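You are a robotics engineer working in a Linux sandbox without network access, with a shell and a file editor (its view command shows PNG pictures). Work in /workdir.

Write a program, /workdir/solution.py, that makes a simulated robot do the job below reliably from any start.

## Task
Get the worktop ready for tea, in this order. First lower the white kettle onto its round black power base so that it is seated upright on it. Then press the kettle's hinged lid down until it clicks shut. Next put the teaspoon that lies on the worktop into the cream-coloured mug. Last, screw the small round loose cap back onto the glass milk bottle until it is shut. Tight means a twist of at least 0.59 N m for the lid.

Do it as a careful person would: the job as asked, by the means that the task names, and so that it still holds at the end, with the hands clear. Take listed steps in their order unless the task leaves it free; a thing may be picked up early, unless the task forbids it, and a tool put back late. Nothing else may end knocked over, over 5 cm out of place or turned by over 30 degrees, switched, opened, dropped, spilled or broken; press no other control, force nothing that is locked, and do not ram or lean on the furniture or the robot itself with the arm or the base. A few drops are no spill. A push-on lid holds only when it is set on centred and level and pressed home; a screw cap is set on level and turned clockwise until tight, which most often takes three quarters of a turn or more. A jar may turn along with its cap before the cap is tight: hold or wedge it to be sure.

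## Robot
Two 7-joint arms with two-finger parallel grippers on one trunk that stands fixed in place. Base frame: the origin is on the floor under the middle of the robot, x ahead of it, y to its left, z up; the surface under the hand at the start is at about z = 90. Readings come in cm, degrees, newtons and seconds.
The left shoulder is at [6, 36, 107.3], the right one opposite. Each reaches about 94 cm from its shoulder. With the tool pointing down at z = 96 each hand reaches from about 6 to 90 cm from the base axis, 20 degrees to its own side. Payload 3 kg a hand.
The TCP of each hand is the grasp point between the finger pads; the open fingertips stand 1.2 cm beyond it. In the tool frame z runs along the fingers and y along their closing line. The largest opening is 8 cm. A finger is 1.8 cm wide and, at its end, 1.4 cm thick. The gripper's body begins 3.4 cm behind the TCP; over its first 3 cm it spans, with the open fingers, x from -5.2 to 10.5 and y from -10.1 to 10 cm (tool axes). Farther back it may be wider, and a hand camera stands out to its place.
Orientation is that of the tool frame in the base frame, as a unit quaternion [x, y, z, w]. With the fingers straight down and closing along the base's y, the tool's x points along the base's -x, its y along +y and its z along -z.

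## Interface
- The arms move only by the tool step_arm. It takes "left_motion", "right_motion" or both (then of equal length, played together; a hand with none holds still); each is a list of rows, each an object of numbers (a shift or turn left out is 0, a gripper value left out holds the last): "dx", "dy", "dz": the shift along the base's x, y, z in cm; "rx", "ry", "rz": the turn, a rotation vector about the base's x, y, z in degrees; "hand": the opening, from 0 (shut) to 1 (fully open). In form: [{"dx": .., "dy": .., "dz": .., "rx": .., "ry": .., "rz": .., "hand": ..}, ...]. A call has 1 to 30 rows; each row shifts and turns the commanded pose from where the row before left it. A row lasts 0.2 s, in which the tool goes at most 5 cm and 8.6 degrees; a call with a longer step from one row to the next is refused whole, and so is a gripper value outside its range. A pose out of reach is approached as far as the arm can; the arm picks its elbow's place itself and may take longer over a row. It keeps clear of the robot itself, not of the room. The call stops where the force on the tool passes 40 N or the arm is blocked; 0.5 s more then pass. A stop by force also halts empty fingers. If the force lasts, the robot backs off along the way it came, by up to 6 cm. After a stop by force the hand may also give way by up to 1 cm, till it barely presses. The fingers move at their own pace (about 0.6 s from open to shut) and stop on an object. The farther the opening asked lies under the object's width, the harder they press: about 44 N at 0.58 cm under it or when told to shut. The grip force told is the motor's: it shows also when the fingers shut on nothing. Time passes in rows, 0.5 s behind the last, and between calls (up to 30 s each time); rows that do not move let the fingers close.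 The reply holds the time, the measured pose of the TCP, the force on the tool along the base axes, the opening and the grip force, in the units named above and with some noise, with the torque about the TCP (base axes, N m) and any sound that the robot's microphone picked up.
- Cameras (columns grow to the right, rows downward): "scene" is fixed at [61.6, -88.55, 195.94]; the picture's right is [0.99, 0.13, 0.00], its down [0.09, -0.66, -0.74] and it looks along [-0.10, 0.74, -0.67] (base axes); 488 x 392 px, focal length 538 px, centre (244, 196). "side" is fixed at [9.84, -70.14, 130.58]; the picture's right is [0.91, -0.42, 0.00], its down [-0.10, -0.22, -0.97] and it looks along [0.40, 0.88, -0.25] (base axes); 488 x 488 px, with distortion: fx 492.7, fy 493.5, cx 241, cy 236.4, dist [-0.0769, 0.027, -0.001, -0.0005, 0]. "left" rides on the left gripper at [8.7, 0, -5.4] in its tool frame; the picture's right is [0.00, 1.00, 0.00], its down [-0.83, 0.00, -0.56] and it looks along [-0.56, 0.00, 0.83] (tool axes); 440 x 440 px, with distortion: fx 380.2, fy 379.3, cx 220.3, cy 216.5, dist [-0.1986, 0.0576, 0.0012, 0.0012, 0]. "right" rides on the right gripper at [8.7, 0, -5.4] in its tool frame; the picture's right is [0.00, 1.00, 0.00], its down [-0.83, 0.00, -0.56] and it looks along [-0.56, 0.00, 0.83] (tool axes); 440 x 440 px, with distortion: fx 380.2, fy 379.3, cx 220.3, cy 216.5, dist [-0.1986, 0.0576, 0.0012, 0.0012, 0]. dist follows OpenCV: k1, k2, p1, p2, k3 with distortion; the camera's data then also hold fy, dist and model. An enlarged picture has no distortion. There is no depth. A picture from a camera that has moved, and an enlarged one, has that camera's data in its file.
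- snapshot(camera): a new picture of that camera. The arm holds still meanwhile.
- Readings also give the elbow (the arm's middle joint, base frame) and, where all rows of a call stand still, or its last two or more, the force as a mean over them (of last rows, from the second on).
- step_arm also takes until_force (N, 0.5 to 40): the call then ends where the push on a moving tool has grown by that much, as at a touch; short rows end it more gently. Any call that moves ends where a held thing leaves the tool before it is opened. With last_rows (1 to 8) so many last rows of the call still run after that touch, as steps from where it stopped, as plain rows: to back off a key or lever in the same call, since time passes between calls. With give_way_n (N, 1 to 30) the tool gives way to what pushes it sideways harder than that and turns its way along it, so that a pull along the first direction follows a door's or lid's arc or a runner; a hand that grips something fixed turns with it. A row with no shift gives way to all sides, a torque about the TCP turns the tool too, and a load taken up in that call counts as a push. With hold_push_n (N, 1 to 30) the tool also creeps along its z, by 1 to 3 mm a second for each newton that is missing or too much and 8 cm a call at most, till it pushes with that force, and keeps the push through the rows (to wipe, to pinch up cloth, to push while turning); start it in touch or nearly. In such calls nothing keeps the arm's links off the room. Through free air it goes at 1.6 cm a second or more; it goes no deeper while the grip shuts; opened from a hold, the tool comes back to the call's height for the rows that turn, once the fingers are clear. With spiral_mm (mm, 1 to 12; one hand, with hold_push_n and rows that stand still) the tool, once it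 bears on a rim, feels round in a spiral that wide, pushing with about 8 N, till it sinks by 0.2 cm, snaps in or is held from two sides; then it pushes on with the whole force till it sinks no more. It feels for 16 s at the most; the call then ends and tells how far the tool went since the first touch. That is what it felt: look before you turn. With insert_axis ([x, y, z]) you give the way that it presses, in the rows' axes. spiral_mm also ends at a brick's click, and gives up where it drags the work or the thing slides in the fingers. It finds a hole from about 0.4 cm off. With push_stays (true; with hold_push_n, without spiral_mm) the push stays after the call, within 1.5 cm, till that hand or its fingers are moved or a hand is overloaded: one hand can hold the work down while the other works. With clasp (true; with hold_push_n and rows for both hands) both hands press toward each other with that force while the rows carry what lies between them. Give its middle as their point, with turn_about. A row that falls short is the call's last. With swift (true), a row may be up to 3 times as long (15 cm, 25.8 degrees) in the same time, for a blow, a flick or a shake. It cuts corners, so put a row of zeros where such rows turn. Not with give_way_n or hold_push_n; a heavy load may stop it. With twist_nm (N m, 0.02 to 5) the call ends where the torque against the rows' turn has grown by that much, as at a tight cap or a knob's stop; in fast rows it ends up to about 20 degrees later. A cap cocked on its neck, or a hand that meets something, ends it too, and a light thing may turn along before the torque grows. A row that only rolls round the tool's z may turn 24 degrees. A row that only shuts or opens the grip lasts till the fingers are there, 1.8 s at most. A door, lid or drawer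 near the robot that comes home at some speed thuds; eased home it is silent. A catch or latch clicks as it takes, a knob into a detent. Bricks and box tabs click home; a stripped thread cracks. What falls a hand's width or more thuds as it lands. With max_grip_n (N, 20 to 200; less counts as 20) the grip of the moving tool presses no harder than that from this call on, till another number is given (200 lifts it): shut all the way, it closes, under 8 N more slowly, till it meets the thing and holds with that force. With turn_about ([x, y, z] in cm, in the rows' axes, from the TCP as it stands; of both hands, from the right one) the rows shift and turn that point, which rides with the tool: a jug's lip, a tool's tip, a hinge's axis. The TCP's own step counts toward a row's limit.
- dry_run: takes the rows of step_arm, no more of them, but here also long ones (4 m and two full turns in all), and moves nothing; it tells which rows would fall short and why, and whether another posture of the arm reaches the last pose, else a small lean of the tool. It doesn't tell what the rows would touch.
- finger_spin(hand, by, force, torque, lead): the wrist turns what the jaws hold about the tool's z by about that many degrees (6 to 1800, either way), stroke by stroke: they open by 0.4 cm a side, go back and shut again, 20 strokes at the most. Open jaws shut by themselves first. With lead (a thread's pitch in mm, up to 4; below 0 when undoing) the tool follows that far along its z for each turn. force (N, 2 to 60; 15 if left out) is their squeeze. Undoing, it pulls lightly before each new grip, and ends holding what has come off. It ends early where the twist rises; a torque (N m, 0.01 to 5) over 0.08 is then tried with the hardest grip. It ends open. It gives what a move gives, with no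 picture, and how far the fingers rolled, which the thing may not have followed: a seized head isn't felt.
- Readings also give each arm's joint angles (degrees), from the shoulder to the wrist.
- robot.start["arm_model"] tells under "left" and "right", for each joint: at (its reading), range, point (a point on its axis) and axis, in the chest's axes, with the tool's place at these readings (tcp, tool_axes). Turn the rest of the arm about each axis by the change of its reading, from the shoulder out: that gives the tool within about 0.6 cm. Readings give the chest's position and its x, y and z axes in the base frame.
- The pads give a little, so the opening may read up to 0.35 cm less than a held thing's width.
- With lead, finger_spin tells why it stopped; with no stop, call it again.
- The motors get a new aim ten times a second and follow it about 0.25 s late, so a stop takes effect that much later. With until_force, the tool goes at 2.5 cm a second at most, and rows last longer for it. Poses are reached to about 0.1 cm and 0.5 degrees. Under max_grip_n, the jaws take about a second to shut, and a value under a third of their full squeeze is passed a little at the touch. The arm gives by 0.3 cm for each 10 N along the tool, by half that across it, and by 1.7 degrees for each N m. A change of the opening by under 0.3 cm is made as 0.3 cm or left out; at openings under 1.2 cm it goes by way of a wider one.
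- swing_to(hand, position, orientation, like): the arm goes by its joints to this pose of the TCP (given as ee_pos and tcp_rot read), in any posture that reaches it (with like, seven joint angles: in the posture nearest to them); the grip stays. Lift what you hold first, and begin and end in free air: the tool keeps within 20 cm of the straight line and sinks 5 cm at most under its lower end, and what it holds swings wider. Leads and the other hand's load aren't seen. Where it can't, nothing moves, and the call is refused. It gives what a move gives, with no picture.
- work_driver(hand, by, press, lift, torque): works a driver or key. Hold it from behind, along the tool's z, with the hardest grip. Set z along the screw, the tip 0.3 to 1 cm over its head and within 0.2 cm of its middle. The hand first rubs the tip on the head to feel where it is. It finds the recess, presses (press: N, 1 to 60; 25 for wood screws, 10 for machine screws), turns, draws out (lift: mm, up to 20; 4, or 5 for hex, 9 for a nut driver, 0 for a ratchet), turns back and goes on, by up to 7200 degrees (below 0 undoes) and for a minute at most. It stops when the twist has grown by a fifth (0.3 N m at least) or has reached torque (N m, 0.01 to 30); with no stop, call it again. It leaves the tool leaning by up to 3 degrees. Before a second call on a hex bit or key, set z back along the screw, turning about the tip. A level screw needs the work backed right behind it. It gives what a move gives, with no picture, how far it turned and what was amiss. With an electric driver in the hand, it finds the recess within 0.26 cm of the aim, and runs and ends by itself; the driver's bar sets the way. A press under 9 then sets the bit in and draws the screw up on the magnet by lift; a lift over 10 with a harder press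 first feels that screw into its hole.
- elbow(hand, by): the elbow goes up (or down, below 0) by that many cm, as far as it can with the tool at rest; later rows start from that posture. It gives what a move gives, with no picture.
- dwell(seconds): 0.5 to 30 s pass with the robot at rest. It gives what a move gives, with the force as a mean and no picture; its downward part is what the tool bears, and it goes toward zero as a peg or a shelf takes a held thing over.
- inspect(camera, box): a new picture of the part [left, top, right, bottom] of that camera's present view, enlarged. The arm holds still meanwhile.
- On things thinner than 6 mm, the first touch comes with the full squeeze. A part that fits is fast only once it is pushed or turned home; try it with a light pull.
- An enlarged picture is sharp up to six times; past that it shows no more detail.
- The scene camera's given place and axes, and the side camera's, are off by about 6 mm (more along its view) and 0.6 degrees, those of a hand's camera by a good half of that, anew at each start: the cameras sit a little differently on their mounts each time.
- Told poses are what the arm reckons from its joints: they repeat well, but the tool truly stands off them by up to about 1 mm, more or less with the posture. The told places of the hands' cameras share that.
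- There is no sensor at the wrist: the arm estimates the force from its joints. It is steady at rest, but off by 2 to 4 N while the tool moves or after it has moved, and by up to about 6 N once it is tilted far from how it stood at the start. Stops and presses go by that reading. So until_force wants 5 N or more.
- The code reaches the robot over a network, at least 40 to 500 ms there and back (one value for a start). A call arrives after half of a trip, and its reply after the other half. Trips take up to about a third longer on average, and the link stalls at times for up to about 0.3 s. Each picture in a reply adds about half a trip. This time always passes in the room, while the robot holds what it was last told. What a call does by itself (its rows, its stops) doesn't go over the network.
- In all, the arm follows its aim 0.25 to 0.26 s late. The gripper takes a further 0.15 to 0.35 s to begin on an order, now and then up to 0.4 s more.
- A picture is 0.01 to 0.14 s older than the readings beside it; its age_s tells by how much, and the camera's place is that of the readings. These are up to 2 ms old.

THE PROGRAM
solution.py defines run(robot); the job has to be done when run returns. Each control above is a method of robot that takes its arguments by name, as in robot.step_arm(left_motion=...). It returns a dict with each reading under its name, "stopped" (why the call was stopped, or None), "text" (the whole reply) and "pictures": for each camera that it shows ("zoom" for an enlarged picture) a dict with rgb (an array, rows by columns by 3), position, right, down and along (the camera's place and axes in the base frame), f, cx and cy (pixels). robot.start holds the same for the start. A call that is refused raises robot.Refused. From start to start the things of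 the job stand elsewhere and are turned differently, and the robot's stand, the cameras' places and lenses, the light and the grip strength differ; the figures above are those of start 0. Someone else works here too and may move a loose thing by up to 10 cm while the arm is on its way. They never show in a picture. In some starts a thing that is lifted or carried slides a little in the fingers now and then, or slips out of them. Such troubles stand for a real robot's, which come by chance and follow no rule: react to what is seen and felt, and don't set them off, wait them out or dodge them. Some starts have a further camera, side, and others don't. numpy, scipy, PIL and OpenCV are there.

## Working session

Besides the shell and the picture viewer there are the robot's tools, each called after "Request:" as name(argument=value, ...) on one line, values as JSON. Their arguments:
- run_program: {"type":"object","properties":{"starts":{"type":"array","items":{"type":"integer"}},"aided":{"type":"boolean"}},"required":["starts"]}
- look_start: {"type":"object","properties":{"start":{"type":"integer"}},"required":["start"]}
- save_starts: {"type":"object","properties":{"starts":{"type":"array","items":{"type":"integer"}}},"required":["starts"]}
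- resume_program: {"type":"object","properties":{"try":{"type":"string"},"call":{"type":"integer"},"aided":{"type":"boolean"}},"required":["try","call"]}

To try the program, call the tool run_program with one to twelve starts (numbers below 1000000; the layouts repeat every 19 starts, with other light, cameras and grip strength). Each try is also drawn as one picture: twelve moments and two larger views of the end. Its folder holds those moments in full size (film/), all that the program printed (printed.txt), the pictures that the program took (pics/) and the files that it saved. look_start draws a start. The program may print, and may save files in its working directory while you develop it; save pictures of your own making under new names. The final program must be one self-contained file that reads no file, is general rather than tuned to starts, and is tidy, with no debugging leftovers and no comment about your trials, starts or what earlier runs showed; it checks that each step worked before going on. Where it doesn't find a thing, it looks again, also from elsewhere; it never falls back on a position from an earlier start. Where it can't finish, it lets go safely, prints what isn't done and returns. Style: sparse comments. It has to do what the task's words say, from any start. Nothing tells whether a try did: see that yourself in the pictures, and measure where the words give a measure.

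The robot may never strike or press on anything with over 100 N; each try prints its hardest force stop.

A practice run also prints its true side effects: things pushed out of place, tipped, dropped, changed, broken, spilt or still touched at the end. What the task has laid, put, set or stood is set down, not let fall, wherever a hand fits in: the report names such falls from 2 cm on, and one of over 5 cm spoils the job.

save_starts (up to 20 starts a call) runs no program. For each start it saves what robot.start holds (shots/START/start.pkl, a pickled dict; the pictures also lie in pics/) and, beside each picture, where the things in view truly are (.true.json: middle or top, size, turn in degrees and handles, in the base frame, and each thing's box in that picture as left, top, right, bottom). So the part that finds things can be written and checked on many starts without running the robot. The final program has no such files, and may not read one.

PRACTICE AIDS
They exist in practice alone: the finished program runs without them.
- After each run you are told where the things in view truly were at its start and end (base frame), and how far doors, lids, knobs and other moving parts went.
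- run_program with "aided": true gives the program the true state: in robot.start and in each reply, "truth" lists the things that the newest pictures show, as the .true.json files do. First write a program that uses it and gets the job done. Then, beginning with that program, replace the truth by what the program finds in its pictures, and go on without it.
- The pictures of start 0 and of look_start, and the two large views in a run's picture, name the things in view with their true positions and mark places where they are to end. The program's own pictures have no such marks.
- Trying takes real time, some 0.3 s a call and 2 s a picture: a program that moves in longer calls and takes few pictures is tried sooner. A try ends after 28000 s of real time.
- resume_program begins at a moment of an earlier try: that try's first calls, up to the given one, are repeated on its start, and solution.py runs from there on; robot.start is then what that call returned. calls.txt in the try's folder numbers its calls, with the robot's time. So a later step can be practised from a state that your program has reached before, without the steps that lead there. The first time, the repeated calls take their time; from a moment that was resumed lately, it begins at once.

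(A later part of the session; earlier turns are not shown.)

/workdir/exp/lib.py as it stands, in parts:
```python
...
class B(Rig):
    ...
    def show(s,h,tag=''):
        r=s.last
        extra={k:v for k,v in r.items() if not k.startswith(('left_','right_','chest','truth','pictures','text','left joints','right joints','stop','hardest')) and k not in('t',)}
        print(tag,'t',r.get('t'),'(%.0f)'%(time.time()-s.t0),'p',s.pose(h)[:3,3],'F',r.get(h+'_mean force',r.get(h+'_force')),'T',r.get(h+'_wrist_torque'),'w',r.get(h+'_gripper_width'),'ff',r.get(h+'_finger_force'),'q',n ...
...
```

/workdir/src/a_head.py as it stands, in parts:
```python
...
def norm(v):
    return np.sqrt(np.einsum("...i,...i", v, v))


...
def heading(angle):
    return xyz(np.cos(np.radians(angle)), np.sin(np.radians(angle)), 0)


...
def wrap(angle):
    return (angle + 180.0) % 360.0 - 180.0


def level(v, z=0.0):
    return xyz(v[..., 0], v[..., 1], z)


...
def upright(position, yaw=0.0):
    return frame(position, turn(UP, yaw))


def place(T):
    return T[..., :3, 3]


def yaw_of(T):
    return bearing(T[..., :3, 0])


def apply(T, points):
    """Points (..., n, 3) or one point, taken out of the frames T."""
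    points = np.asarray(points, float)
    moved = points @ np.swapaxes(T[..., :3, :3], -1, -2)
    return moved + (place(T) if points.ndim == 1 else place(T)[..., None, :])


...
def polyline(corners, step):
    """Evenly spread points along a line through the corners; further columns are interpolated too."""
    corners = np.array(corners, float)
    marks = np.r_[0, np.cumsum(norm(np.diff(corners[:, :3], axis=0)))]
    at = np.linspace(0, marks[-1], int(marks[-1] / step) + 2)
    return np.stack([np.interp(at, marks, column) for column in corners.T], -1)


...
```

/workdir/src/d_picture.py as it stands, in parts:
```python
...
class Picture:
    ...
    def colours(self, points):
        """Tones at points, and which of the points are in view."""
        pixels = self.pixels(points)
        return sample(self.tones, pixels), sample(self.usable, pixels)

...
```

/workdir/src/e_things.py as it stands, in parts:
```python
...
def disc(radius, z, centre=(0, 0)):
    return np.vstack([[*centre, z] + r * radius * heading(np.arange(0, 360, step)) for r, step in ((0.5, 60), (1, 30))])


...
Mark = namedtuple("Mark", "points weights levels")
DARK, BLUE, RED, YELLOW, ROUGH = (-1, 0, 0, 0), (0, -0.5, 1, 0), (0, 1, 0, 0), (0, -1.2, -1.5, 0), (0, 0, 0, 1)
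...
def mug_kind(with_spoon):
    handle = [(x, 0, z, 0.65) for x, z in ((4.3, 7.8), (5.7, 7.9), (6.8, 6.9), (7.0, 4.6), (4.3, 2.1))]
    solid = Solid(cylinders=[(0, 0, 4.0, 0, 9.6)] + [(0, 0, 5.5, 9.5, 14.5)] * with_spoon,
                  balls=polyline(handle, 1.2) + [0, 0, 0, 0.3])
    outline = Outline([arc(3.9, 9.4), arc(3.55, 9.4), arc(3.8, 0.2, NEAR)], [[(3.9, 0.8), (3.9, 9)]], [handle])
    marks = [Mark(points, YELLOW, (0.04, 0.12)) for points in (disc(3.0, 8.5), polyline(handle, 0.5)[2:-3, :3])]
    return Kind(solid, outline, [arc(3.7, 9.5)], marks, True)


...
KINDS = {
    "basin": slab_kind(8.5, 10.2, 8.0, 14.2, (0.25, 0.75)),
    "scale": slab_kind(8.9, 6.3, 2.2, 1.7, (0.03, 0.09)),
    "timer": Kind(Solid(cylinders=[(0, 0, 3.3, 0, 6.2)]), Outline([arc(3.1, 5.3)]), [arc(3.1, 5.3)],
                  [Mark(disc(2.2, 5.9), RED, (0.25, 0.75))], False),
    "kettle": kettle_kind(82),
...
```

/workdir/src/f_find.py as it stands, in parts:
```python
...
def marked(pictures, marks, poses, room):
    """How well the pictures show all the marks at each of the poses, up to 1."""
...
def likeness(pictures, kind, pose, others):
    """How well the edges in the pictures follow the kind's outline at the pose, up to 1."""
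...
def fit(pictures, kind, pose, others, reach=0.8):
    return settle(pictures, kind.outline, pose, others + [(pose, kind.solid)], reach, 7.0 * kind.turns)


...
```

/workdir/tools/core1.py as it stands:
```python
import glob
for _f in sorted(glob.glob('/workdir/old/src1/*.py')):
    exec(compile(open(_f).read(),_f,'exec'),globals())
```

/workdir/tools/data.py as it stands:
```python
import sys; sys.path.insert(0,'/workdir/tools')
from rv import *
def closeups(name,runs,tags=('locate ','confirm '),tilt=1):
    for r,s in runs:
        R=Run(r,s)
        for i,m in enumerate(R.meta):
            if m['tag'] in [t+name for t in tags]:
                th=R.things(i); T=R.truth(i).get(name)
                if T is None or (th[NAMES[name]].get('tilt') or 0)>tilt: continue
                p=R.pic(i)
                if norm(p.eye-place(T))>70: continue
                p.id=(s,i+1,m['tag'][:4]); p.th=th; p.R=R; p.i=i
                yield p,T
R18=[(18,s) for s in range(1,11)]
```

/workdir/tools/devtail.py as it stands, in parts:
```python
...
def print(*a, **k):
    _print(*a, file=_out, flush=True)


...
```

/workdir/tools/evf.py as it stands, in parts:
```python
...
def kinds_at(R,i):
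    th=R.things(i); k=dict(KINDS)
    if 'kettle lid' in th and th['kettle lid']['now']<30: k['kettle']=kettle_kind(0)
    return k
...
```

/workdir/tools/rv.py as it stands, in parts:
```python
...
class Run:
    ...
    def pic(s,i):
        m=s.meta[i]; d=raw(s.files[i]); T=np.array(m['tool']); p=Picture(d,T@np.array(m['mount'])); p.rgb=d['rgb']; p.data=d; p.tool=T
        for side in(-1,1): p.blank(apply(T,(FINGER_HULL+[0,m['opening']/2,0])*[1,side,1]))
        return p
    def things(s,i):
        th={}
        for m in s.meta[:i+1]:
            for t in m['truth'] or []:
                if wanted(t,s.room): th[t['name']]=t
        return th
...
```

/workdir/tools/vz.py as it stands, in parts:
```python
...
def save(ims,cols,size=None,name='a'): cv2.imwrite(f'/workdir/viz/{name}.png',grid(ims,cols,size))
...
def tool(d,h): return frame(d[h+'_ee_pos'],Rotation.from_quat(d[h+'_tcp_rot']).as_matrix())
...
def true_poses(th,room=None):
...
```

```bash
cd /workdir; python3 - <<'E'
p='src/e_things.py'; s=open(p).read()
s=s.replace('''    marks = [Mark(points, YELLOW, (0.04, 0.12)) for points in (disc(3.0, 8.5), polyline(handle, 0.5)[2:-3, :3])]''','''    marks = [Mark(disc(3.0, 8.5), YELLOW, (0.04, 0.12)), Mark(polyline(handle, 0.5)[2:-3, :3], YELLOW, (0, 0.06))]''')
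open(p,'w').write(s)
E
cat > tools/evc.py <<'E'
"""confirm: score and error at the true place, best score at displaced places"""
import sys; sys.path.insert(0,"/workdir/tools")
from evf import *
def one(a):
    r,s,names=a; R=Run(r,s); res=[]; rng=np.random.default_rng(s)
    for i,m in enumerate(R.meta):
        if not m['tag'].startswith('confirm') or m['tag'][8:] not in names: continue
        n=m['tag'][8:]; th=R.things(i); tp=true_poses(th,R.room); K=kinds_at(R,i); k=K[n]
        if (th[NAMES[n]].get('tilt') or 0)>5 or tp[n][2,3]>93: continue
        P=[R.pic(i)]; others=[(tp[o],K[o].solid) for o in tp if o!=n and not(o=='base' and n=='kettle') and tp[o][2,3]<93]
        seen=P[0].colours(apply(tp[n],k.keys[0][:,:3]))[1].mean()
        sc=lambda T:(lambda f:(f,likeness(P,k,f,others),marked(P,k.marks,f,R.room)))(fit(P,k,T,others))
        f,l,mk=sc(tp[n]@upright(level(rng.normal(0,.25,3)),rng.normal(0,2)))
        fs=[]
        for d in (2,2,3,3,5,5,8,8):
            g,l2,m2=sc(tp[n]@upright(d*heading(rng.uniform(0,360)),rng.normal(0,10)))
            if norm(place(g)-place(tp[n]))>1.0: fs.append((l2*m2,d))
        res.append((n,s,i+1,seen,l,mk,norm(level(place(f)-place(tp[n]))),wrap(yaw_of(f)-yaw_of(tp[n]))*k.turns,*max(fs),tp[n][2,3]-90))
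    return res
if __name__=='__main__':
    names=sys.argv[2].split(',') if len(sys.argv)>2 else list(KINDS)
    with mp.Pool(2) as pool: res=sum(pool.map(one,[(r,s,names) for r,s in eval(sys.argv[1])],1),[])
    for n in names:
        v=[x for x in res if x[0]==n]
        if v: print(n,' '.join('[s%dp%d v%.1f %.2f*%.2f e%.1f/%.0f f%.2f@%d%s]'%(*x[1:10],'^'*int(x[10]>1)) for x in v))
E
time python3 tools/evc.py R18;  python3 tools/evf.py R18 mug
```

```text
kettle [s1p15 v0.7 0.71*0.98 e0.6/2 f0.54@3] [s1p17 v1.0 0.63*0.97 e0.2/-1 f0.29@3] [s1p18 v1.0 0.44*1.00 e0.6/3 f0.39@3^] [s2p10 v0.7 0.54*1.00 e0.7/-2 f0.39@3] [s2p12 v1.0 0.55*0.96 e0.4/0 f0.27@3] [s2p13 v1.0 0.72*1.00 e0.1/-1 f0.28@5^] [s3p10 v0.7 0.67*0.98 e0.7/2 f0.46@3] [s3p12 v1.0 0.67*0.96 e0.1/0 f0.17@8] [s3p13 v1.0 0.57*1.00 e0.3/-0 f0.46@3^] [s4p10 v1.0 0.55*1.00 e0.5/-3 f0.42@3] [s5p10 v0.7 0.70*0.98 e0.6/-0 f0.06@3] [s5p12 v0.5 0.73*0.98 e0.2/4 f0.60@2] [s5p13 v0.5 0.68*0.79 e0.4/5 f0.13@8^] [s6p10 v0.7 0.65*1.00 e0.6/1 f0.17@3] [s6p12 v1.0 0.62*0.96 e0.3/-0 f0.50@3] [s6p13 v1.0 0.57*0.99 e0.1/-0 f0.35@3^] [s7p10 v0.5 0.69*1.00 e0.2/4 f0.61@3] [s7p11 v0.5 0.69*0.81 e0.5/5 f0.49@5^] [s8p10 v0.7 0.72*1.00 e0.6/-0 f0.26@3] [s8p12 v1.0 0.70*1.00 e0.3/-0 f0.30@3] [s8p13 v1.0 0.52*1.00 e0.7/-2 f0.39@2^] [s9p10 v0.5 0.66*0.81 e0.3/2 f0.34@2] [s9p11 v0.5 0.63*0.87 e0.5/-5 f0.54@3^] [s10p10 v1.0 0.68*1.00 e0.1/0 f0.32@5] [s10p11 v1.0 0.42*0.96 e0.4/-2 f0.41@2^]
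mug [s1p37 v0.2 -0.11*0.42 e0.6/-7 f0.00@8] [s2p24 v0.0 0.00*0.42 e0.2/-0 f0.02@8] [s3p24 v0.0 -0.13*0.42 e1.0/3 f0.02@5] [s4p30 v0.3 0.40*0.65 e0.1/3 f0.15@2] [s5p33 v0.0 -0.09*0.42 e1.9/6 f0.00@8] [s6p24 v0.1 0.00*0.24 e1.1/11 f0.01@5] [s7p22 v0.0 0.00*0.42 e1.0/3 f0.03@5] [s8p24 v0.0 -0.13*0.42 e1.0/-6 f0.02@8] [s9p22 v0.3 0.02*0.08 e1.1/13 f0.00@8] [s10p22 v0.0 0.03*0.42 e2.0/4 f0.06@5]
bottle [s1p53 v1.0 0.54*1.00 e0.1/0 f0.03@3] [s1p54 v0.0 0.42*0.65 e0.0/0 f0.02@5] [s1p57 v1.0 0.53*1.00 e0.2/0 f0.00@8] [s1p61 v1.0 0.54*0.67 e0.2/0 f0.06@3] [s2p33 v1.0 0.53*1.00 e0.0/0 f0.02@5] [s2p34 v0.0 0.48*0.65 e0.3/0 f0.07@5] [s2p37 v1.0 0.41*0.68 e0.0/-0 f0.11@3] [s2p41 v1.0 0.45*0.90 e0.1/0 f0.07@3] [s3p33 v1.0 0.49*1.00 e0.2/-0 f0.27@2] [s3p34 v0.0 0.44*0.65 e0.9/0 f0.07@8] [s3p37 v1.0 0.34*1.00 e0.1/-0 f0.05@3] [s3p41 v1.0 0.39*0.66 e0.2/0 f0.07@5] [s4p46 v1.0 0.49*1.00 e0.2/0 f0.07@3] [s4p47 v0.0 0.32*0.65 e1.2/-0 f0.13@2] [s4p50 v1.0 0.47*0.96 e0.2/-0 f0.11@5] [s4p54 v1.0 0.47*0.80 e0.2/0 f0.03@5] [s5p42 v1.0 0.56*1.00 e0.0/-0 f0.04@3] [s5p43 v0.0 0.46*0.65 e0.4/0 f0.05@8] [s5p53 v0.0 0.47*0.65 e0.2/-0 f0.08@2] [s5p56 v1.0 0.41*1.00 e0.2/0 f0.07@5] [s5p60 v1.0 0.53*0.94 e0.1/0 f0.07@3] [s6p33 v1.0 0.53*1.00 e0.1/0 f0.04@5] [s6p34 v0.0 0.39*0.58 e1.5/-0 f0.02@8] [s6p37 v1.0 0.44*0.91 e0.1/-0 f0.16@2] [s6p41 v1.0 0.61*0.63 e0.0/0 f0.05@3] [s7p31 v0.0 0.60*0.44 e0.1/-0 f0.15@2] [s7p34 v1.0 0.50*0.82 e0.2/-0 f0.10@3] [s8p33 v1.0 0.55*1.00 e0.1/-0 f0.18@3] [s8p34 v0.0 0.52*0.19 e0.1/0 f0.03@3] [s8p37 v1.0 0.33*1.00 e0.1/0 f0.07@5] [s8p41 v1.0 0.43*0.62 e0.2/0 f0.15@2] [s9p31 v1.0 0.57*1.00 e0.0/0 f0.05@3] [s9p32 v0.0 0.50*0.65 e0.1/0 f0.10@5] [s9p35 v1.0 0.56*1.00 e0.1/-0 f-0.01@8] [s9p39 v1.0 0.43*0.71 e0.2/0 f0.15@3] [s10p31 v1.0 0.53*1.00 e0.1/-0 f0.15@3] [s10p32 v0.0 0.48*0.62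 e0.2/0 f0.08@5] [s10p35 v1.0 0.53*1.00 e0.2/0 f0.24@2] [s10p39 v1.0 0.42*0.92 e0.1/-0 f0.17@2]
cap [s1p55 v1.0 0.35*0.75 e0.4/-0 f0.06@3] [s2p35 v1.0 0.56*0.92 e0.1/0 f-0.00@8] [s3p35 v1.0 0.48*0.94 e0.1/0 f-0.00@8] [s4p48 v1.0 0.43*0.85 e0.5/-0 f-0.00@8] [s5p44 v1.0 0.60*1.00 e0.1/-0 f0.13@3] [s5p54 v1.0 0.57*0.96 e0.1/0 f-0.00@8] [s6p35 v1.0 0.57*1.00 e0.1/0 f-0.01@8] [s7p32 v1.0 0.39*1.00 e0.1/0 f-0.00@8] [s8p35 v1.0 0.48*1.00 e0.1/-0 f-0.00@8] [s9p33 v1.0 0.58*1.00 e0.1/-0 f0.03@3] [s10p33 v1.0 0.40*0.89 e0.3/-0 f-0.00@8]
spoon [s1p27 v1.0 0.49*1.00 e0.2/-0 f0.15@3] [s2p22 v1.0 0.48*1.00 e0.4/0 f0.23@3] [s3p22 v1.0 0.51*0.99 e0.2/-1 f0.05@5] [s4p20 v1.0 0.35*1.00 e1.0/1 f0.08@2] [s5p22 v1.0 0.53*1.00 e0.2/1 f0.16@2] [s5p31 v1.0 0.56*1.00 e0.2/1 f0.19@3] [s6p22 v1.0 0.52*1.00 e0.1/-0 f0.08@3] [s7p20 v1.0 0.52*1.00 e0.2/0 f0.03@3] [s8p22 v1.0 0.49*1.00 e0.0/-1 f0.11@2] [s9p20 v1.0 0.44*1.00 e0.1/1 f0.11@5] [s10p20 v1.0 0.41*1.00 e0.2/1 f0.06@3]
('mug', 'loc') 15 score [0.35 0.63 0.69] err [0.19 0.38] yaw 2.6 false 0.01 0.01 (s8p20) low s2p20 0.2s 
('mug', 'sur') 37 score [0.5  0.52 0.63] err [0.17 0.42] yaw 3.6 false 0.00 0.02 (s1p32) low s8p7 0.9s 
real	0m28.509s
user	0m54.657s
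sys	0m0.390s
```

```bash
cd /workdir; ls runs | tr '\n' ' '; echo; for s in 4 5; do grep -v "find \|reach \|surveyed" runs/018_start$s/log.txt | cut -c1-170 | grep -v "^twist" | head -60; done; ls exp
```

```text
002_start0 003_start2 004_start7 005_start9 006_start17 007_start0 008_start4 009_start4 010_start4 011_start4 012_start18 013_start18 014_start18 015_start7 016_start0 017_start0 018_start1 018_start10 018_start2 018_start3 018_start4 018_start5 018_start6 018_start7 018_start8 018_start9 019_start4 020_start7 021_start7 022_start7 023_start3 024_start4 
[  3.1 #4 p2] room [104.87  56.09  90.  ] -0.7161972439135291
[ 37.5 #21 p7] ===== seat_kettle
[ 41.6 #24 p7]    truth: moved mug [88.0, -12.0, 94.7] -> [48.3, 7.7, 94.7] 50.0 0
[ 41.6 #24 p7]    truth: moved mug [48.3, 7.7, 94.7] -> [88.0, -12.0, 94.7] -120.0 0
[ 45.7 #27 p9] carry kettle left from [40.66 30.49 90.  ] yaw [ 38. -93.] to [89.4 36.2 91.7] lift 7.8 grasp z [-0.31  0.95  0.  ] [ 9.  0. 18.]
[ 59.8 #33 p10] confirm kettle 0.43 err [-0.55  0.71  0.  ] yaw -3.7 tilt 0
[ 66.8 #35 p10] grip left 2.53 45.9 [ 47.74  35.99 107.96]
[ 76.2 #37 p10]    truth: kettle lid 81.8 -> -0.0
[ 76.2 #37 p10]     step_arm stopped:  heard: click
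[ 84.2 #39 p10] set_down left 5.14 [0.5, -6.4, -3.8] [-0.45, -0.04, 0.51] 2.71
seat 5.140000000000001
[ 89.8 #43 p10]    truth: moved mug [88.0, -12.0, 94.7] -> [48.3, 7.7, 94.7] 50.0 0
[ 89.8 #43 p10]    truth: moved mug [48.3, 7.7, 94.7] -> [88.0, -12.0, 94.7] -120.0 0
[ 89.8 #43 p11] confirm kettle -0.02 FAILED; expected err [-1.86  7.13  3.2 ] yaw 18.9 tilt 54 XXX
[ 89.8 #43 p11] ===== shut_lid
[ 92.0 #44 p11] grip left 0.0 32.5 [ 81.17  25.24 114.72]
[106.8 #50 p11]     step_arm stopped: stopped in row 12 (left hand): the force on the tool changed by as much as was asked; the commanded pose now l heard: None
press stopped in row 12 (left hand): the force on the tool changed by as much as was asked; the commanded pose now lies on the row's line, as far along as the tool got [-
1
[152.9 #76 p17] ===== put_spoon
[181.9 #91 p20] confirm spoon 0.46 err [-0.4  -0.26  0.  ] yaw 0.2 tilt 0
[187.7 #93 p20] set_down right -0.05 [0.5, -0.5, 0.7] [-0.05, -0.06, 0.0] 3.04
[190.4 #95 p20] grip right 0.0 31.8 [42.9  -6.31 91.4 ]
[195.1 #97 p20] TROUBLE the right hand does not hold the spoon
TROUBLE put_spoon the right hand does not hold the spoon
[230.5 #116 p25] ===== put_spoon
[253.6 #129 p28] confirm spoon 0.41 err [-0.3  -0.23  0.  ] yaw -1.0 tilt 18
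[259.1 #131 p28] set_down right 0.34 [1.7, 1.3, 0.7] [-0.22, 0.13, 0.1] 3.0
[262.4 #133 p28] grip right 0.61 46.1 [ 42.21 -14.12  91.59]
[272.5 #141 p30] confirm mug 0.12 FAILED; expected err [0. 0. 0.] yaw 0.0 tilt 0
[274.5 #142 p30]     step_arm stopped:  heard: thud
[277.5 #143 p30] TROUBLE the right hand does not hold the spoon
TROUBLE put_spoon the right hand does not hold the spoon
[315.2 #163 p35] ===== put_spoon
[343.7 #178 p38] confirm spoon 0.14 FAILED; expected err [0. 0. 0.] yaw 0.0 tilt 102
[349.4 #180 p38] set_down right 0.22 [-0.6, 2.8, 0.5] [-0.12, -0.29, -0.32] 3.01
[351.9 #182 p38] grip right 0.0 34.1 [45.21 11.58 91.99]
[356.8 #184 p38] TROUBLE the right hand does not hold the spoon
TROUBLE put_spoon the right hand does not hold the spoon
[394.8 #205 p43] ===== cap_bottle
[401.1 #210 p43]    truth: moved mug [88.0, -12.0, 94.7] -> [48.3, 7.7, 94.7] 50.0 0
[401.1 #210 p43]    truth: moved mug [48.3, 7.7, 94.7] -> [88.0, -12.0, 94.7] -120.0 0
[409.0 #215 p45] carry bottle right from [61.2 -4.5 90. ] yaw [-58. -58.] to [40.74 -3.48 90.  ] lift 1.5 grasp z [ 0.76  0.57 -0.3 ] [ 0.  0. 16.]
[421.4 #221 p45]    truth: moved mug [88.0, -12.0, 94.7] -> [48.3, 7.7, 94.7] 50.0 0
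[421.4 #221 p45]    truth: moved mug [48.3, 7.7, 94.7] -> [88.0, -12.0, 94.7] -120.0 0
[421.4 #221 p46] confirm bottle 0.49 err [ 0.23 -0.09  0.  ] yaw 0.0 tilt 0
[428.1 #223 p46] grip right 4.35 46.1 [ 61.21  -4.51 105.96]
[436.5 #226 p46] set_down right 1.11 [-0.7, 3.4, -5.9] [0.12, -0.31, -0.71] 3.81
[454.9 #237 p47] confirm bottle 0.49 err [ 0.31 -0.1   0.  ] yaw 0.0 tilt 0
[461.7 #239 p47] grip left 7.1 45.7 [39.87 -3.91 97.24]
[467.4 #244 p47]    truth: moved mug [88.0, -12.0, 94.7] -> [48.3, 7.7, 94.7] 50.0 0
[467.4 #244 p47]    truth: moved mug [48.3, 7.7, 94.7] -> [88.0, -12.0, 94.7] -120.0 0
[467.4 #244 p48] confirm cap 0.30 FAILED; expected err [0. 0. 0.] yaw 0.0 tilt 0
[474.3 #247 p48] grip right 4.21 45.8 [ 50.02 -17.03  91.43]
[475.5 #249 p48]    truth: moved mug [88.0, -12.0, 94.7] -> [48.3, 7.7, 94.7] 50.0 0
[475.5 #249 p48]    truth: moved mug [48.3, 7.7, 94.7] -> [88.0, -12.0, 94.7] -120.0 0
[488.5 #257 p50] confirm bottle 0.47 err [-0.05  0.03  0.  ] yaw 0.0 tilt 0
[489.9 #259 p51] confirm cap 0.35 FAILED; expected err [-0.03  0.03  0.16] yaw 0.0 tilt 0
[496.2 #263 p52] set_down right -0.02 [0.5, -0.6, 0.7] [-0.3, -0.01, -0.02] 4.2
cap -0.01999999999999602
[  3.1 #4 p2] room [ 44.42 124.47  90.  ] 44.928380275608646
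[ 18.1 #17 p5]    truth: moved mug [81.3, 64.4, 94.7] -> [41.2, 43.1, 94.7] 157.0 0
[ 18.1 #17 p5]    truth: moved mug [41.2, 43.1, 94.7] -> [81.3, 64.4, 94.7] -75.0 0
[ 45.3 #25 p7] ===== seat_kettle
[ 51.7 #30 p7]    truth: moved mug [81.3, 64.4, 94.7] -> [41.2, 43.1, 94.7] 157.0 0
[ 51.7 #30 p7]    truth: moved mug [41.2, 43.1, 94.7] -> [81.3, 64.4, 94.7] -75.0 0
[ 55.5 #33 p9] carry kettle left from [15.39 74.83 90.  ] yaw [130. -75.] to [12.52 72.26 90.  ] lift 3.2 grasp z [ 0.28  0.08 -0.96] [ 0.    6.05 17.9 ]
[ 72.5 #38 p10] confirm kettle 0.52 err [ 0.18 -0.36  0.  ] yaw -1.8 tilt 0
[ 78.9 #40 p10] grip left 0.28 43.0 [ 10.78  70.99 107.84]
[ 98.9 #44 p10] set_down left 0.00 [-0.4, -0.3, -8.5] [0.46, -0.54, 0.0] 0.28
[106.5 #49 p11] carry kettle left from [12.6  72.29 90.  ] yaw [ -75. -146.] to [57.  98.2 91.7] lift 3.8 grasp z [-0.61 -0.79  0.  ] [ 9.  0. 18.]
[118.0 #53 p12] confirm kettle 0.62 err [-0.35  0.17  0.  ] yaw 2.7 tilt 0
[124.5 #55 p12] grip left 2.59 42.8 [ 14.95  63.58 107.92]
[140.3 #59 p12] set_down left -0.14 [-6.5, -1.0, -0.2] [-0.53, 0.49, -0.31] 2.59
seat -0.14000000000000057
[146.3 #63 p12]    truth: moved mug [81.3, 64.4, 94.7] -> [41.2, 43.1, 94.7] 157.0 0
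[146.3 #63 p12]    truth: moved mug [41.2, 43.1, 94.7] -> [81.3, 64.4, 94.7] -75.0 0
[146.3 #63 p13] confirm kettle 0.65 err [-0.19  0.85  0.1 ] yaw 4.1 tilt 0
[146.3 #63 p13] ===== shut_lid
[148.6 #64 p13] grip left 0.0 31.4 [ 48.99  85.21 109.27]
[155.3 #66 p13]    truth: kettle lid 81.8 -> -0.0
[155.3 #66 p13]     step_arm stopped:  heard: click
[162.8 #69 p13]     step_arm stopped: stopped in row 15 (left hand): the force on the tool changed by as much as was asked; the commanded pose now l heard: None
press stopped in row 15 (left hand): the force on the tool changed by as much as was asked; the commanded pose now lies on the row's line, as far along as the tool got [-
1
[204.6 #96 p19] ===== put_spoon
[225.5 #107 p22] confirm spoon 0.38 FAILED; expected err [0. 0. 0.] yaw 0.0 tilt 0
[231.7 #109 p22] set_down left -0.08 [-1.5, 2.5, 0.6] [-0.1, -0.26, 0.03] 3.01
[234.3 #111 p22] grip left 0.7 43.2 [57.75 17.62 91.56]
[237.4 #114 p23]     step_arm stopped: stopped in row 5 (left hand): the held thing left the tool; the commanded pose is now the measured one heard: None
[242.2 #116 p23] TROUBLE the left hand did not get where it should: stopped in row 5 (left hand): the held thing left the tool; the commanded pose is now the measured one
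TROUBLE put_spoon the left hand did not get where it should: stopped in row 5 (left hand): the held thing left the tool; the commanded pose is now the measured one
[274.4 #134 p28] ===== put_spoon
[293.2 #145 p31] confirm spoon 0.41 err [-0.04  0.28  0.  ] yaw 0.4 tilt 0
[299.4 #147 p31] set_down left -0.09 [-0.8, 0.0, 1.2] [0.06, -0.22, -0.04] 3.01
[302.0 #149 p31] grip left 0.7 43.1 [57.94 15.59 91.57]
[311.7 #157 p33] confirm mug -0.03 FAILED; expected err [0. 0. 0.] yaw 0.0 tilt 0
[319.6 #159 p33] set_down left 0.05 [-0.9, -1.6, -2.7] [-0.09, -0.07, 0.13] 0.7
spoon 0.05379183380682662
[357.7 #182 p39] ===== cap_bottle
[361.4 #185 p39]    truth: moved mug [81.3, 64.4, 94.7] -> [41.2, 43.1, 94.7] 157.0 0
[361.4 #185 p39]    truth: moved mug [41.2, 43.1, 94.7] -> [81.3, 64.4, 94.7] -75.0 0
[367.1 #189 p41] carry bottle left from [60.6 58.9 90. ] yaw [63. 58.] to [66.26 13.31 90.  ] lift 3.2 grasp z [-0.1  -0.91 -0.4 ] [ 0.  0. 16.]
[378.5 #195 p41]    truth: moved mug [81.3, 64.4, 94.7] -> [41.2, 43.1, 94.7] 157.0 0
[378.5 #195 p41]    truth: moved mug [41.2, 43.1, 94.7] -> [81.3, 64.4, 94.7] -75.0 0
[378.5 #195 p42] confirm bottle 0.54 err [ 0.04 -0.02  0.  ] yaw 0.0 tilt 0
[386.1 #197 p42] grip left 4.34 42.9 [ 60.55  58.99 106.02]
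[402.5 #201 p42] set_down left -0.04 [-3.5, -2.4, -5.1] [0.02, 0.02, 0.43] 4.34
[420.7 #211 p43] confirm bottle 0.45 err [0.3  0.11 0.  ] yaw -0.0 tilt 0
[427.1 #213 p43] grip right 6.96 43.2 [65.66 13.61 97.37]
[432.7 #217 p43]    truth: moved mug [81.3, 64.4, 94.7] -> [41.2, 43.1, 94.7] 157.0 0
[432.7 #217 p43]    truth: moved mug [41.2, 43.1, 94.7] -> [81.3, 64.4, 94.7] -75.0 0
[432.7 #217 p44] confirm cap 0.58 err [-0.16  0.23  0.  ] yaw 0.0 tilt 0
[440.3 #220 p44] grip left 4.27 43.0 [58.04 34.06 91.46]
[441.5 #222 p44]    truth: moved mug [81.3, 64.4, 94.7] -> [41.2, 43.1, 94.7] 157.0 0
[441.5 #222 p44]    truth: moved mug [41.2, 43.1, 94.7] -> [81.3, 64.4, 94.7] -75.0 0
[453.6 #227 p45] set_down left 0.02 [-0.9, -0.3, 1.1] [0.01, -0.24, -0.02] 4.27
[462.4 #231 p45] TROUBLE there is no free way for the left arm
TROUBLE cap_bottle there is no free way for the left arm
[502.1 #254 p50] ===== cap_bottle
__pycache__
lib.py
```

```bash
cd /workdir; ls runs/024_start4 runs/024_start4/pics runs/023_start3/pics| head -60 | tr '\n' ' '; cat runs/024_start4/printed.txt | cut -c1-220 | head -30; cat > /tmp/s3.py <<'E'
import sys; sys.path.insert(0,"/workdir/tools")
from data import *
ims=[]
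for s,ps in ((4,(29,30)),(2,(23,24,25)),(7,(22,23)),(9,(22,))):
    R=Run(18,s)
    for p in ps:
        P=R.pic(p-1); t=R.things(p-1)['teaspoon']; print(s,p,R.meta[p-1]['opening'],t, place(P.tool), P.tool[:3,2])
        ims.append(show(P,[],1,'s%dp%d'%(s,p)))
save(ims,4,330)
E
python3 /tmp/s3.py; cat exp/lib.py | head -50
```

```text
runs/023_start3/pics: 091_left.json 091_left.png 093_left.json 093_left.png  runs/024_start4: calls.txt film film.png printed.txt solution.py up 68.2 [ 47.74  35.99 109.54] [-5.4   8.29  1.92] 91.1 2 81.8 w 2.53 45.9 [-1.9, -1.8, -10.3]  None
go 70.4 [ 49.52  35.99 109.42] [-5.46  8.23  1.89] 91.1 1 81.9 w 2.53 46.4 [-2.5, -2.6, -11.3]  None
go 71.9 [ 51.31  35.94 109.19] [-5.31  8.33  1.65] 90.4 3 81.9 w 2.56 45.5 [-2.9, -2.8, -4.4]  None
go 73.3 [ 53.12  36.   109.26] [-5.32  8.37  1.67] 90.4 3 81.8 w 2.56 46.3 [-3.7, -0.7, -4.2]  None
go 74.8 [ 54.9   35.97 109.23] [-5.35  8.37  1.65] 90.5 3 81.8 w 2.56 46.1 [-4.7, -2.6, -4.4]  None
go 76.2 [ 56.71  35.92 109.26] [-5.39  8.39  1.71] 90.5 3 81.7 w 2.56 46.0 [-2.6, -3.0, -3.8]  None
go 77.7 [ 58.53  36.01 109.25] [-5.37  8.39  1.69] 90.5 3 81.8 w 2.56 46.0 [-4.8, -2.2, -4.1]  None
go 79.1 [ 60.36  36.01 109.29] [-5.41  8.32  1.67] 90.5 3 81.8 w 2.56 46.0 [-4.1, -2.3, -5.4]  None
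go 80.6 [ 62.19  36.04 109.27] [-5.43  8.39  1.64] 90.4 3 81.8 w 2.56 46.2 [-3.9, -4.2, -4.4]  None
up 82.4 [ 62.15  36.02 111.77] [-5.35  8.35  1.69] 93.1 2 81.8 w 2.56 45.8 [-3.0, -4.2, -11.0]  None
go 83.9 [ 65.76  35.98 111.79] [-5.37  8.38  1.65] 93.1 2 81.8 w 2.56 46.0 [-3.7, -5.0, -9.3]  None
go 85.3 [ 69.33  35.95 111.75] [-5.34  8.34  1.66] 93.1 2 81.8 w 2.56 45.6 [-2.8, -4.3, -11.4]  None
go 86.8 [ 72.89  35.96 111.75] [-5.38  8.35  1.72] 93.1 2 81.8 w 2.56 45.7 [-4.7, -4.5, -10.7]  None
go 88.4 [ 76.49  35.99 111.75] [-5.37  8.36  1.73] 93.2 2 81.8 w 2.56 46.5 [-1.7, -4.1, -11.0]  None
go 89.8 [ 80.1   35.93 111.74] [-5.45  8.34  1.67] 93.2 2 81.8 w 2.56 45.9 [-2.8, -3.8, -10.8]  None
go 91.3 [ 83.72  35.95 111.72] [-5.41  8.35  1.71] 93.2 2 81.8 w 2.56 45.7 [-1.6, -2.7, -12.3]  None
4 29 0.61 {'name': 'teaspoon', 'centre': [39.5, -16.0, 90.7], 'size': [14.0, 2.9, 1.4], 'yaw': -144.0, 'tilt': 16, 'foot_top_z': [89.6, 91.9], 'handles': [[41.0, -14.9, 90.7]]} [ 42.21 -14.12  91.59] [-0.39 -0.26 -0.88]
4 30 0.11 {'name': 'teaspoon', 'centre': [47.3, 7.3, 108.9], 'size': [14.0, 2.9, 1.4], 'yaw': -63.0, 'tilt': 100, 'foot_top_z': [101.9, 116.0], 'handles': [[47.0, 7.9, 110.7]]} [ 47.04   7.05 112.61] [-0.04  0.68 -0.73]
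2 23 0.67 {'name': 'teaspoon', 'centre': [42.9, 2.0, 90.7], 'size': [14.0, 2.9, 1.4], 'yaw': -35.0, 'tilt': 4, 'foot_top_z': [89.9, 91.6], 'handles': [[41.3, 3.1, 90.7]]} [40.33  3.89 91.46] [ 0.08 -0.06 -1.  ]
2 24 0.64 {'name': 'teaspoon', 'centre': [38.1, 19.0, 109.6], 'size': [14.0, 2.9, 1.4], 'yaw': -54.0, 'tilt': 74, 'foot_top_z': [102.6, 116.5], 'handles': [[37.8, 19.4, 111.4]]} [ 38.01  18.98 112.45] [-0.54  0.74 -0.4 ]
2 25 2.96 {'name': 'teaspoon', 'centre': [37.7, 20.1, 97.0], 'size': [14.0, 2.9, 1.4], 'yaw': -60.0, 'tilt': 65, 'foot_top_z': [90.3, 103.6], 'handles': [[37.3, 20.9, 98.7]]} [ 40.16  16.02 107.04] [-0.54  0.74 -0.4 ]
7 22 0.7 {'name': 'teaspoon', 'centre': [48.4, -0.8, 109.1], 'size': [14.0, 2.9, 1.4], 'yaw': -85.0, 'tilt': 71, 'foot_top_z': [102.3, 115.9], 'handles': [[48.3, -0.2, 110.9]]} [ 48.34  -0.41 112.41] [-0.1   0.94 -0.33]
7 23 2.97 {'name': 'teaspoon', 'centre': [48.1, 0.2, 96.8], 'size': [14.0, 2.9, 1.4], 'yaw': -85.0, 'tilt': 63, 'foot_top_z': [90.3, 103.4], 'handles': [[48.0, 1.1, 98.6]]} [ 48.69  -4.19 106.69] [-0.1   0.94 -0.32]
9 22 0.72 {'name': 'teaspoon', 'centre': [55.1, 9.4, 109.2], 'size': [14.0, 2.9, 1.4], 'yaw': -116.0, 'tilt': 73, 'foot_top_z': [102.3, 116.1], 'handles': [[55.3, 10.0, 111.1]]} [ 55.21   9.92 113.65] [ 0.29  0.57 -0.77]
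import sys,time; sys.path.insert(0,'/workdir/tools')
from core1 import *
from cam import Cam
np.set_printoptions(precision=2,suppress=True,linewidth=200)
BOXES=[[(0,50),(-300,50),(0,300)],[(-300,50),(0,50),(0,300)],[(-73,0),(-300,0),(0,90)],[(-33,0),(-140,-54),(142,300)],[(-29,0),(-140,-54),(140,300)],[(-38,0),(-140,-85),(146,300)],[(-21,0),(-60,0),(148,300)],[(-10,0),(-60,0),(131,300)],
       [(-49,0),(-130,-72),(90,105)],[(-46,-23),(-50,-31),(90,92)],[(-21,0),(-75,-44),(90,106)],[(-45,-37),(-12,-4),(90,96)]]
class B(Rig):
    def __init__(s,robot,corner,ang=0):
        Rig.__init__(s,robot); s.room=frame([*corner,0],turn(UP,ang)); s.t0=time.time()
    def call(s,name,**k):
        r=Rig.call(s,name,**k); s.last=r
        if r['stopped']: print('  STOPPED',name,r['stopped'])
        return r
    def show(s,h,tag=''):
        r=s.last
        extra={k:v for k,v in r.items() if not k.startswith(('left_','right_','chest','truth','pictures','text','left joints','right joints','stop','hardest')) and k not in('t',)}
        print(tag,'t',r.get('t'),'(%.0f)'%(time.time()-s.t0),'p',s.pose(h)[:3,3],'F',r.get(h+'_mean force',r.get(h+'_force')),'T',r.get(h+'_wrist_torque'),'w',r.get(h+'_gripper_width'),'ff',r.get(h+'_finger_force'),'q',np.round(s.joints(h)).astype(int).tolist(),extra or '')
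    def snap(s,c): return Cam(s.call('snapshot',camera=c)['pictures'][c])
    def zoom(s,c,P,rad,cam=None):
        if cam is None: cam=Cam(s.robot.start['pictures'][c]) if c in('side','scene') and c in s.robot.start['pictures'] else s.snap(c)
        u=cam.project(P); w=rad*cam.fx/np.linalg.norm(P-cam.pos)
        H,W=cam.rgb.shape[:2]; w=min(w,H/2-1); u=np.clip(u,w,[W-w,H-w])
        return Cam(s.call('inspect',camera=c,box=[int(u[0]-w),int(u[1]-w),int(u[0]+w),int(u[1]+w)])['pictures']['zoom'])
    def thing(s,n):
        for t in s.read['truth']:
            if t['name']==n: return t
    def space(s,h,cyl=(),**k):
        o=HANDS[1-HANDS.index(h)]
        c,r=s.arms[o].balls(s.joints(o)[None],np.vstack([HAND_BALLS,finger_balls(8)]))
        return Space(s.arms[h],Obstacles(s.room,BOXES,list(cyl)+[(-13,0,7,0,165)],np.c_[c[0],r+2]),**k)
    def plan(s,h,poses,sp,sp2=None):
        A=s.arms[h]; q=A.postures(poses[0],s.joints(h),100)
        tr,g=A.follow(q,through(poses,3,8) if len(poses)>1 else poses)
        c=np.minimum(sp.clearance(q),(sp2 or sp).clearance(tr).min(1)); sl=A.slack(tr).min(1)
        sc=np.minimum(c,4)+np.minimum(sl,20)*.15-norm(q-s.joints(h))*.005-100*~g
        i=np.argmax(sc); print('plan',len(q),g.sum(),c[i],sl[i],q[i].round()); assert g[i] and c[i]>-0.5
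        return q[i]
    def go(s,h,q,sp):
        p=sp.route(s.joints(h),q); s.travel(h,p); print('route',len(p),'err',np.abs(s.joints(h)-q).max())
TIMER={0:(69,48),1:(69,53),2:(64,58),3:(69,53),4:(64,48),6:(69,48),7:(74,48),8:(69,53),9:(69,53),10:(69,48),11:(74,48),12:(74,53),13:(74,48),14:(69,53),16:(64,48),17:(64,48),18:(69,53)}
def corner(s):
    s%=19
    return ((44,124.2),45) if s in(5,15) else ((TIMER[s][0]+40.5,TIMER[s][1]+7.5),0)
def cyls(th):
    k=th['kettle']; d=heading(k['yaw']); ax=np.array([*k['centre'][:2],90])-3.1*d
    m=th['mug']; mc=np.array(m['centre'])-1.9*heading(m['yaw']); b=th['glass milk bottle']['centre']
    kc=[(*ax[:2],7.8,90,98),(*ax[:2],7.0,98,110),(*(ax+12.6*d)[:2],1.5,93,109)]+[(*(ax+5.8*d+s*np.cross(UP,d))[:2],2,110,121) for s in(-4,0,4)]
    return ax,kc,[(*mc[:2],4,90,99.5),(*(mc+5.5*heading(m['yaw']))[:2],2.2,92,99),(*b[:2],3.6,90,102),(*b[:2],2.4,102,109)]ls: cannot access 'runs/024_start4/pics': No such file or directory
```

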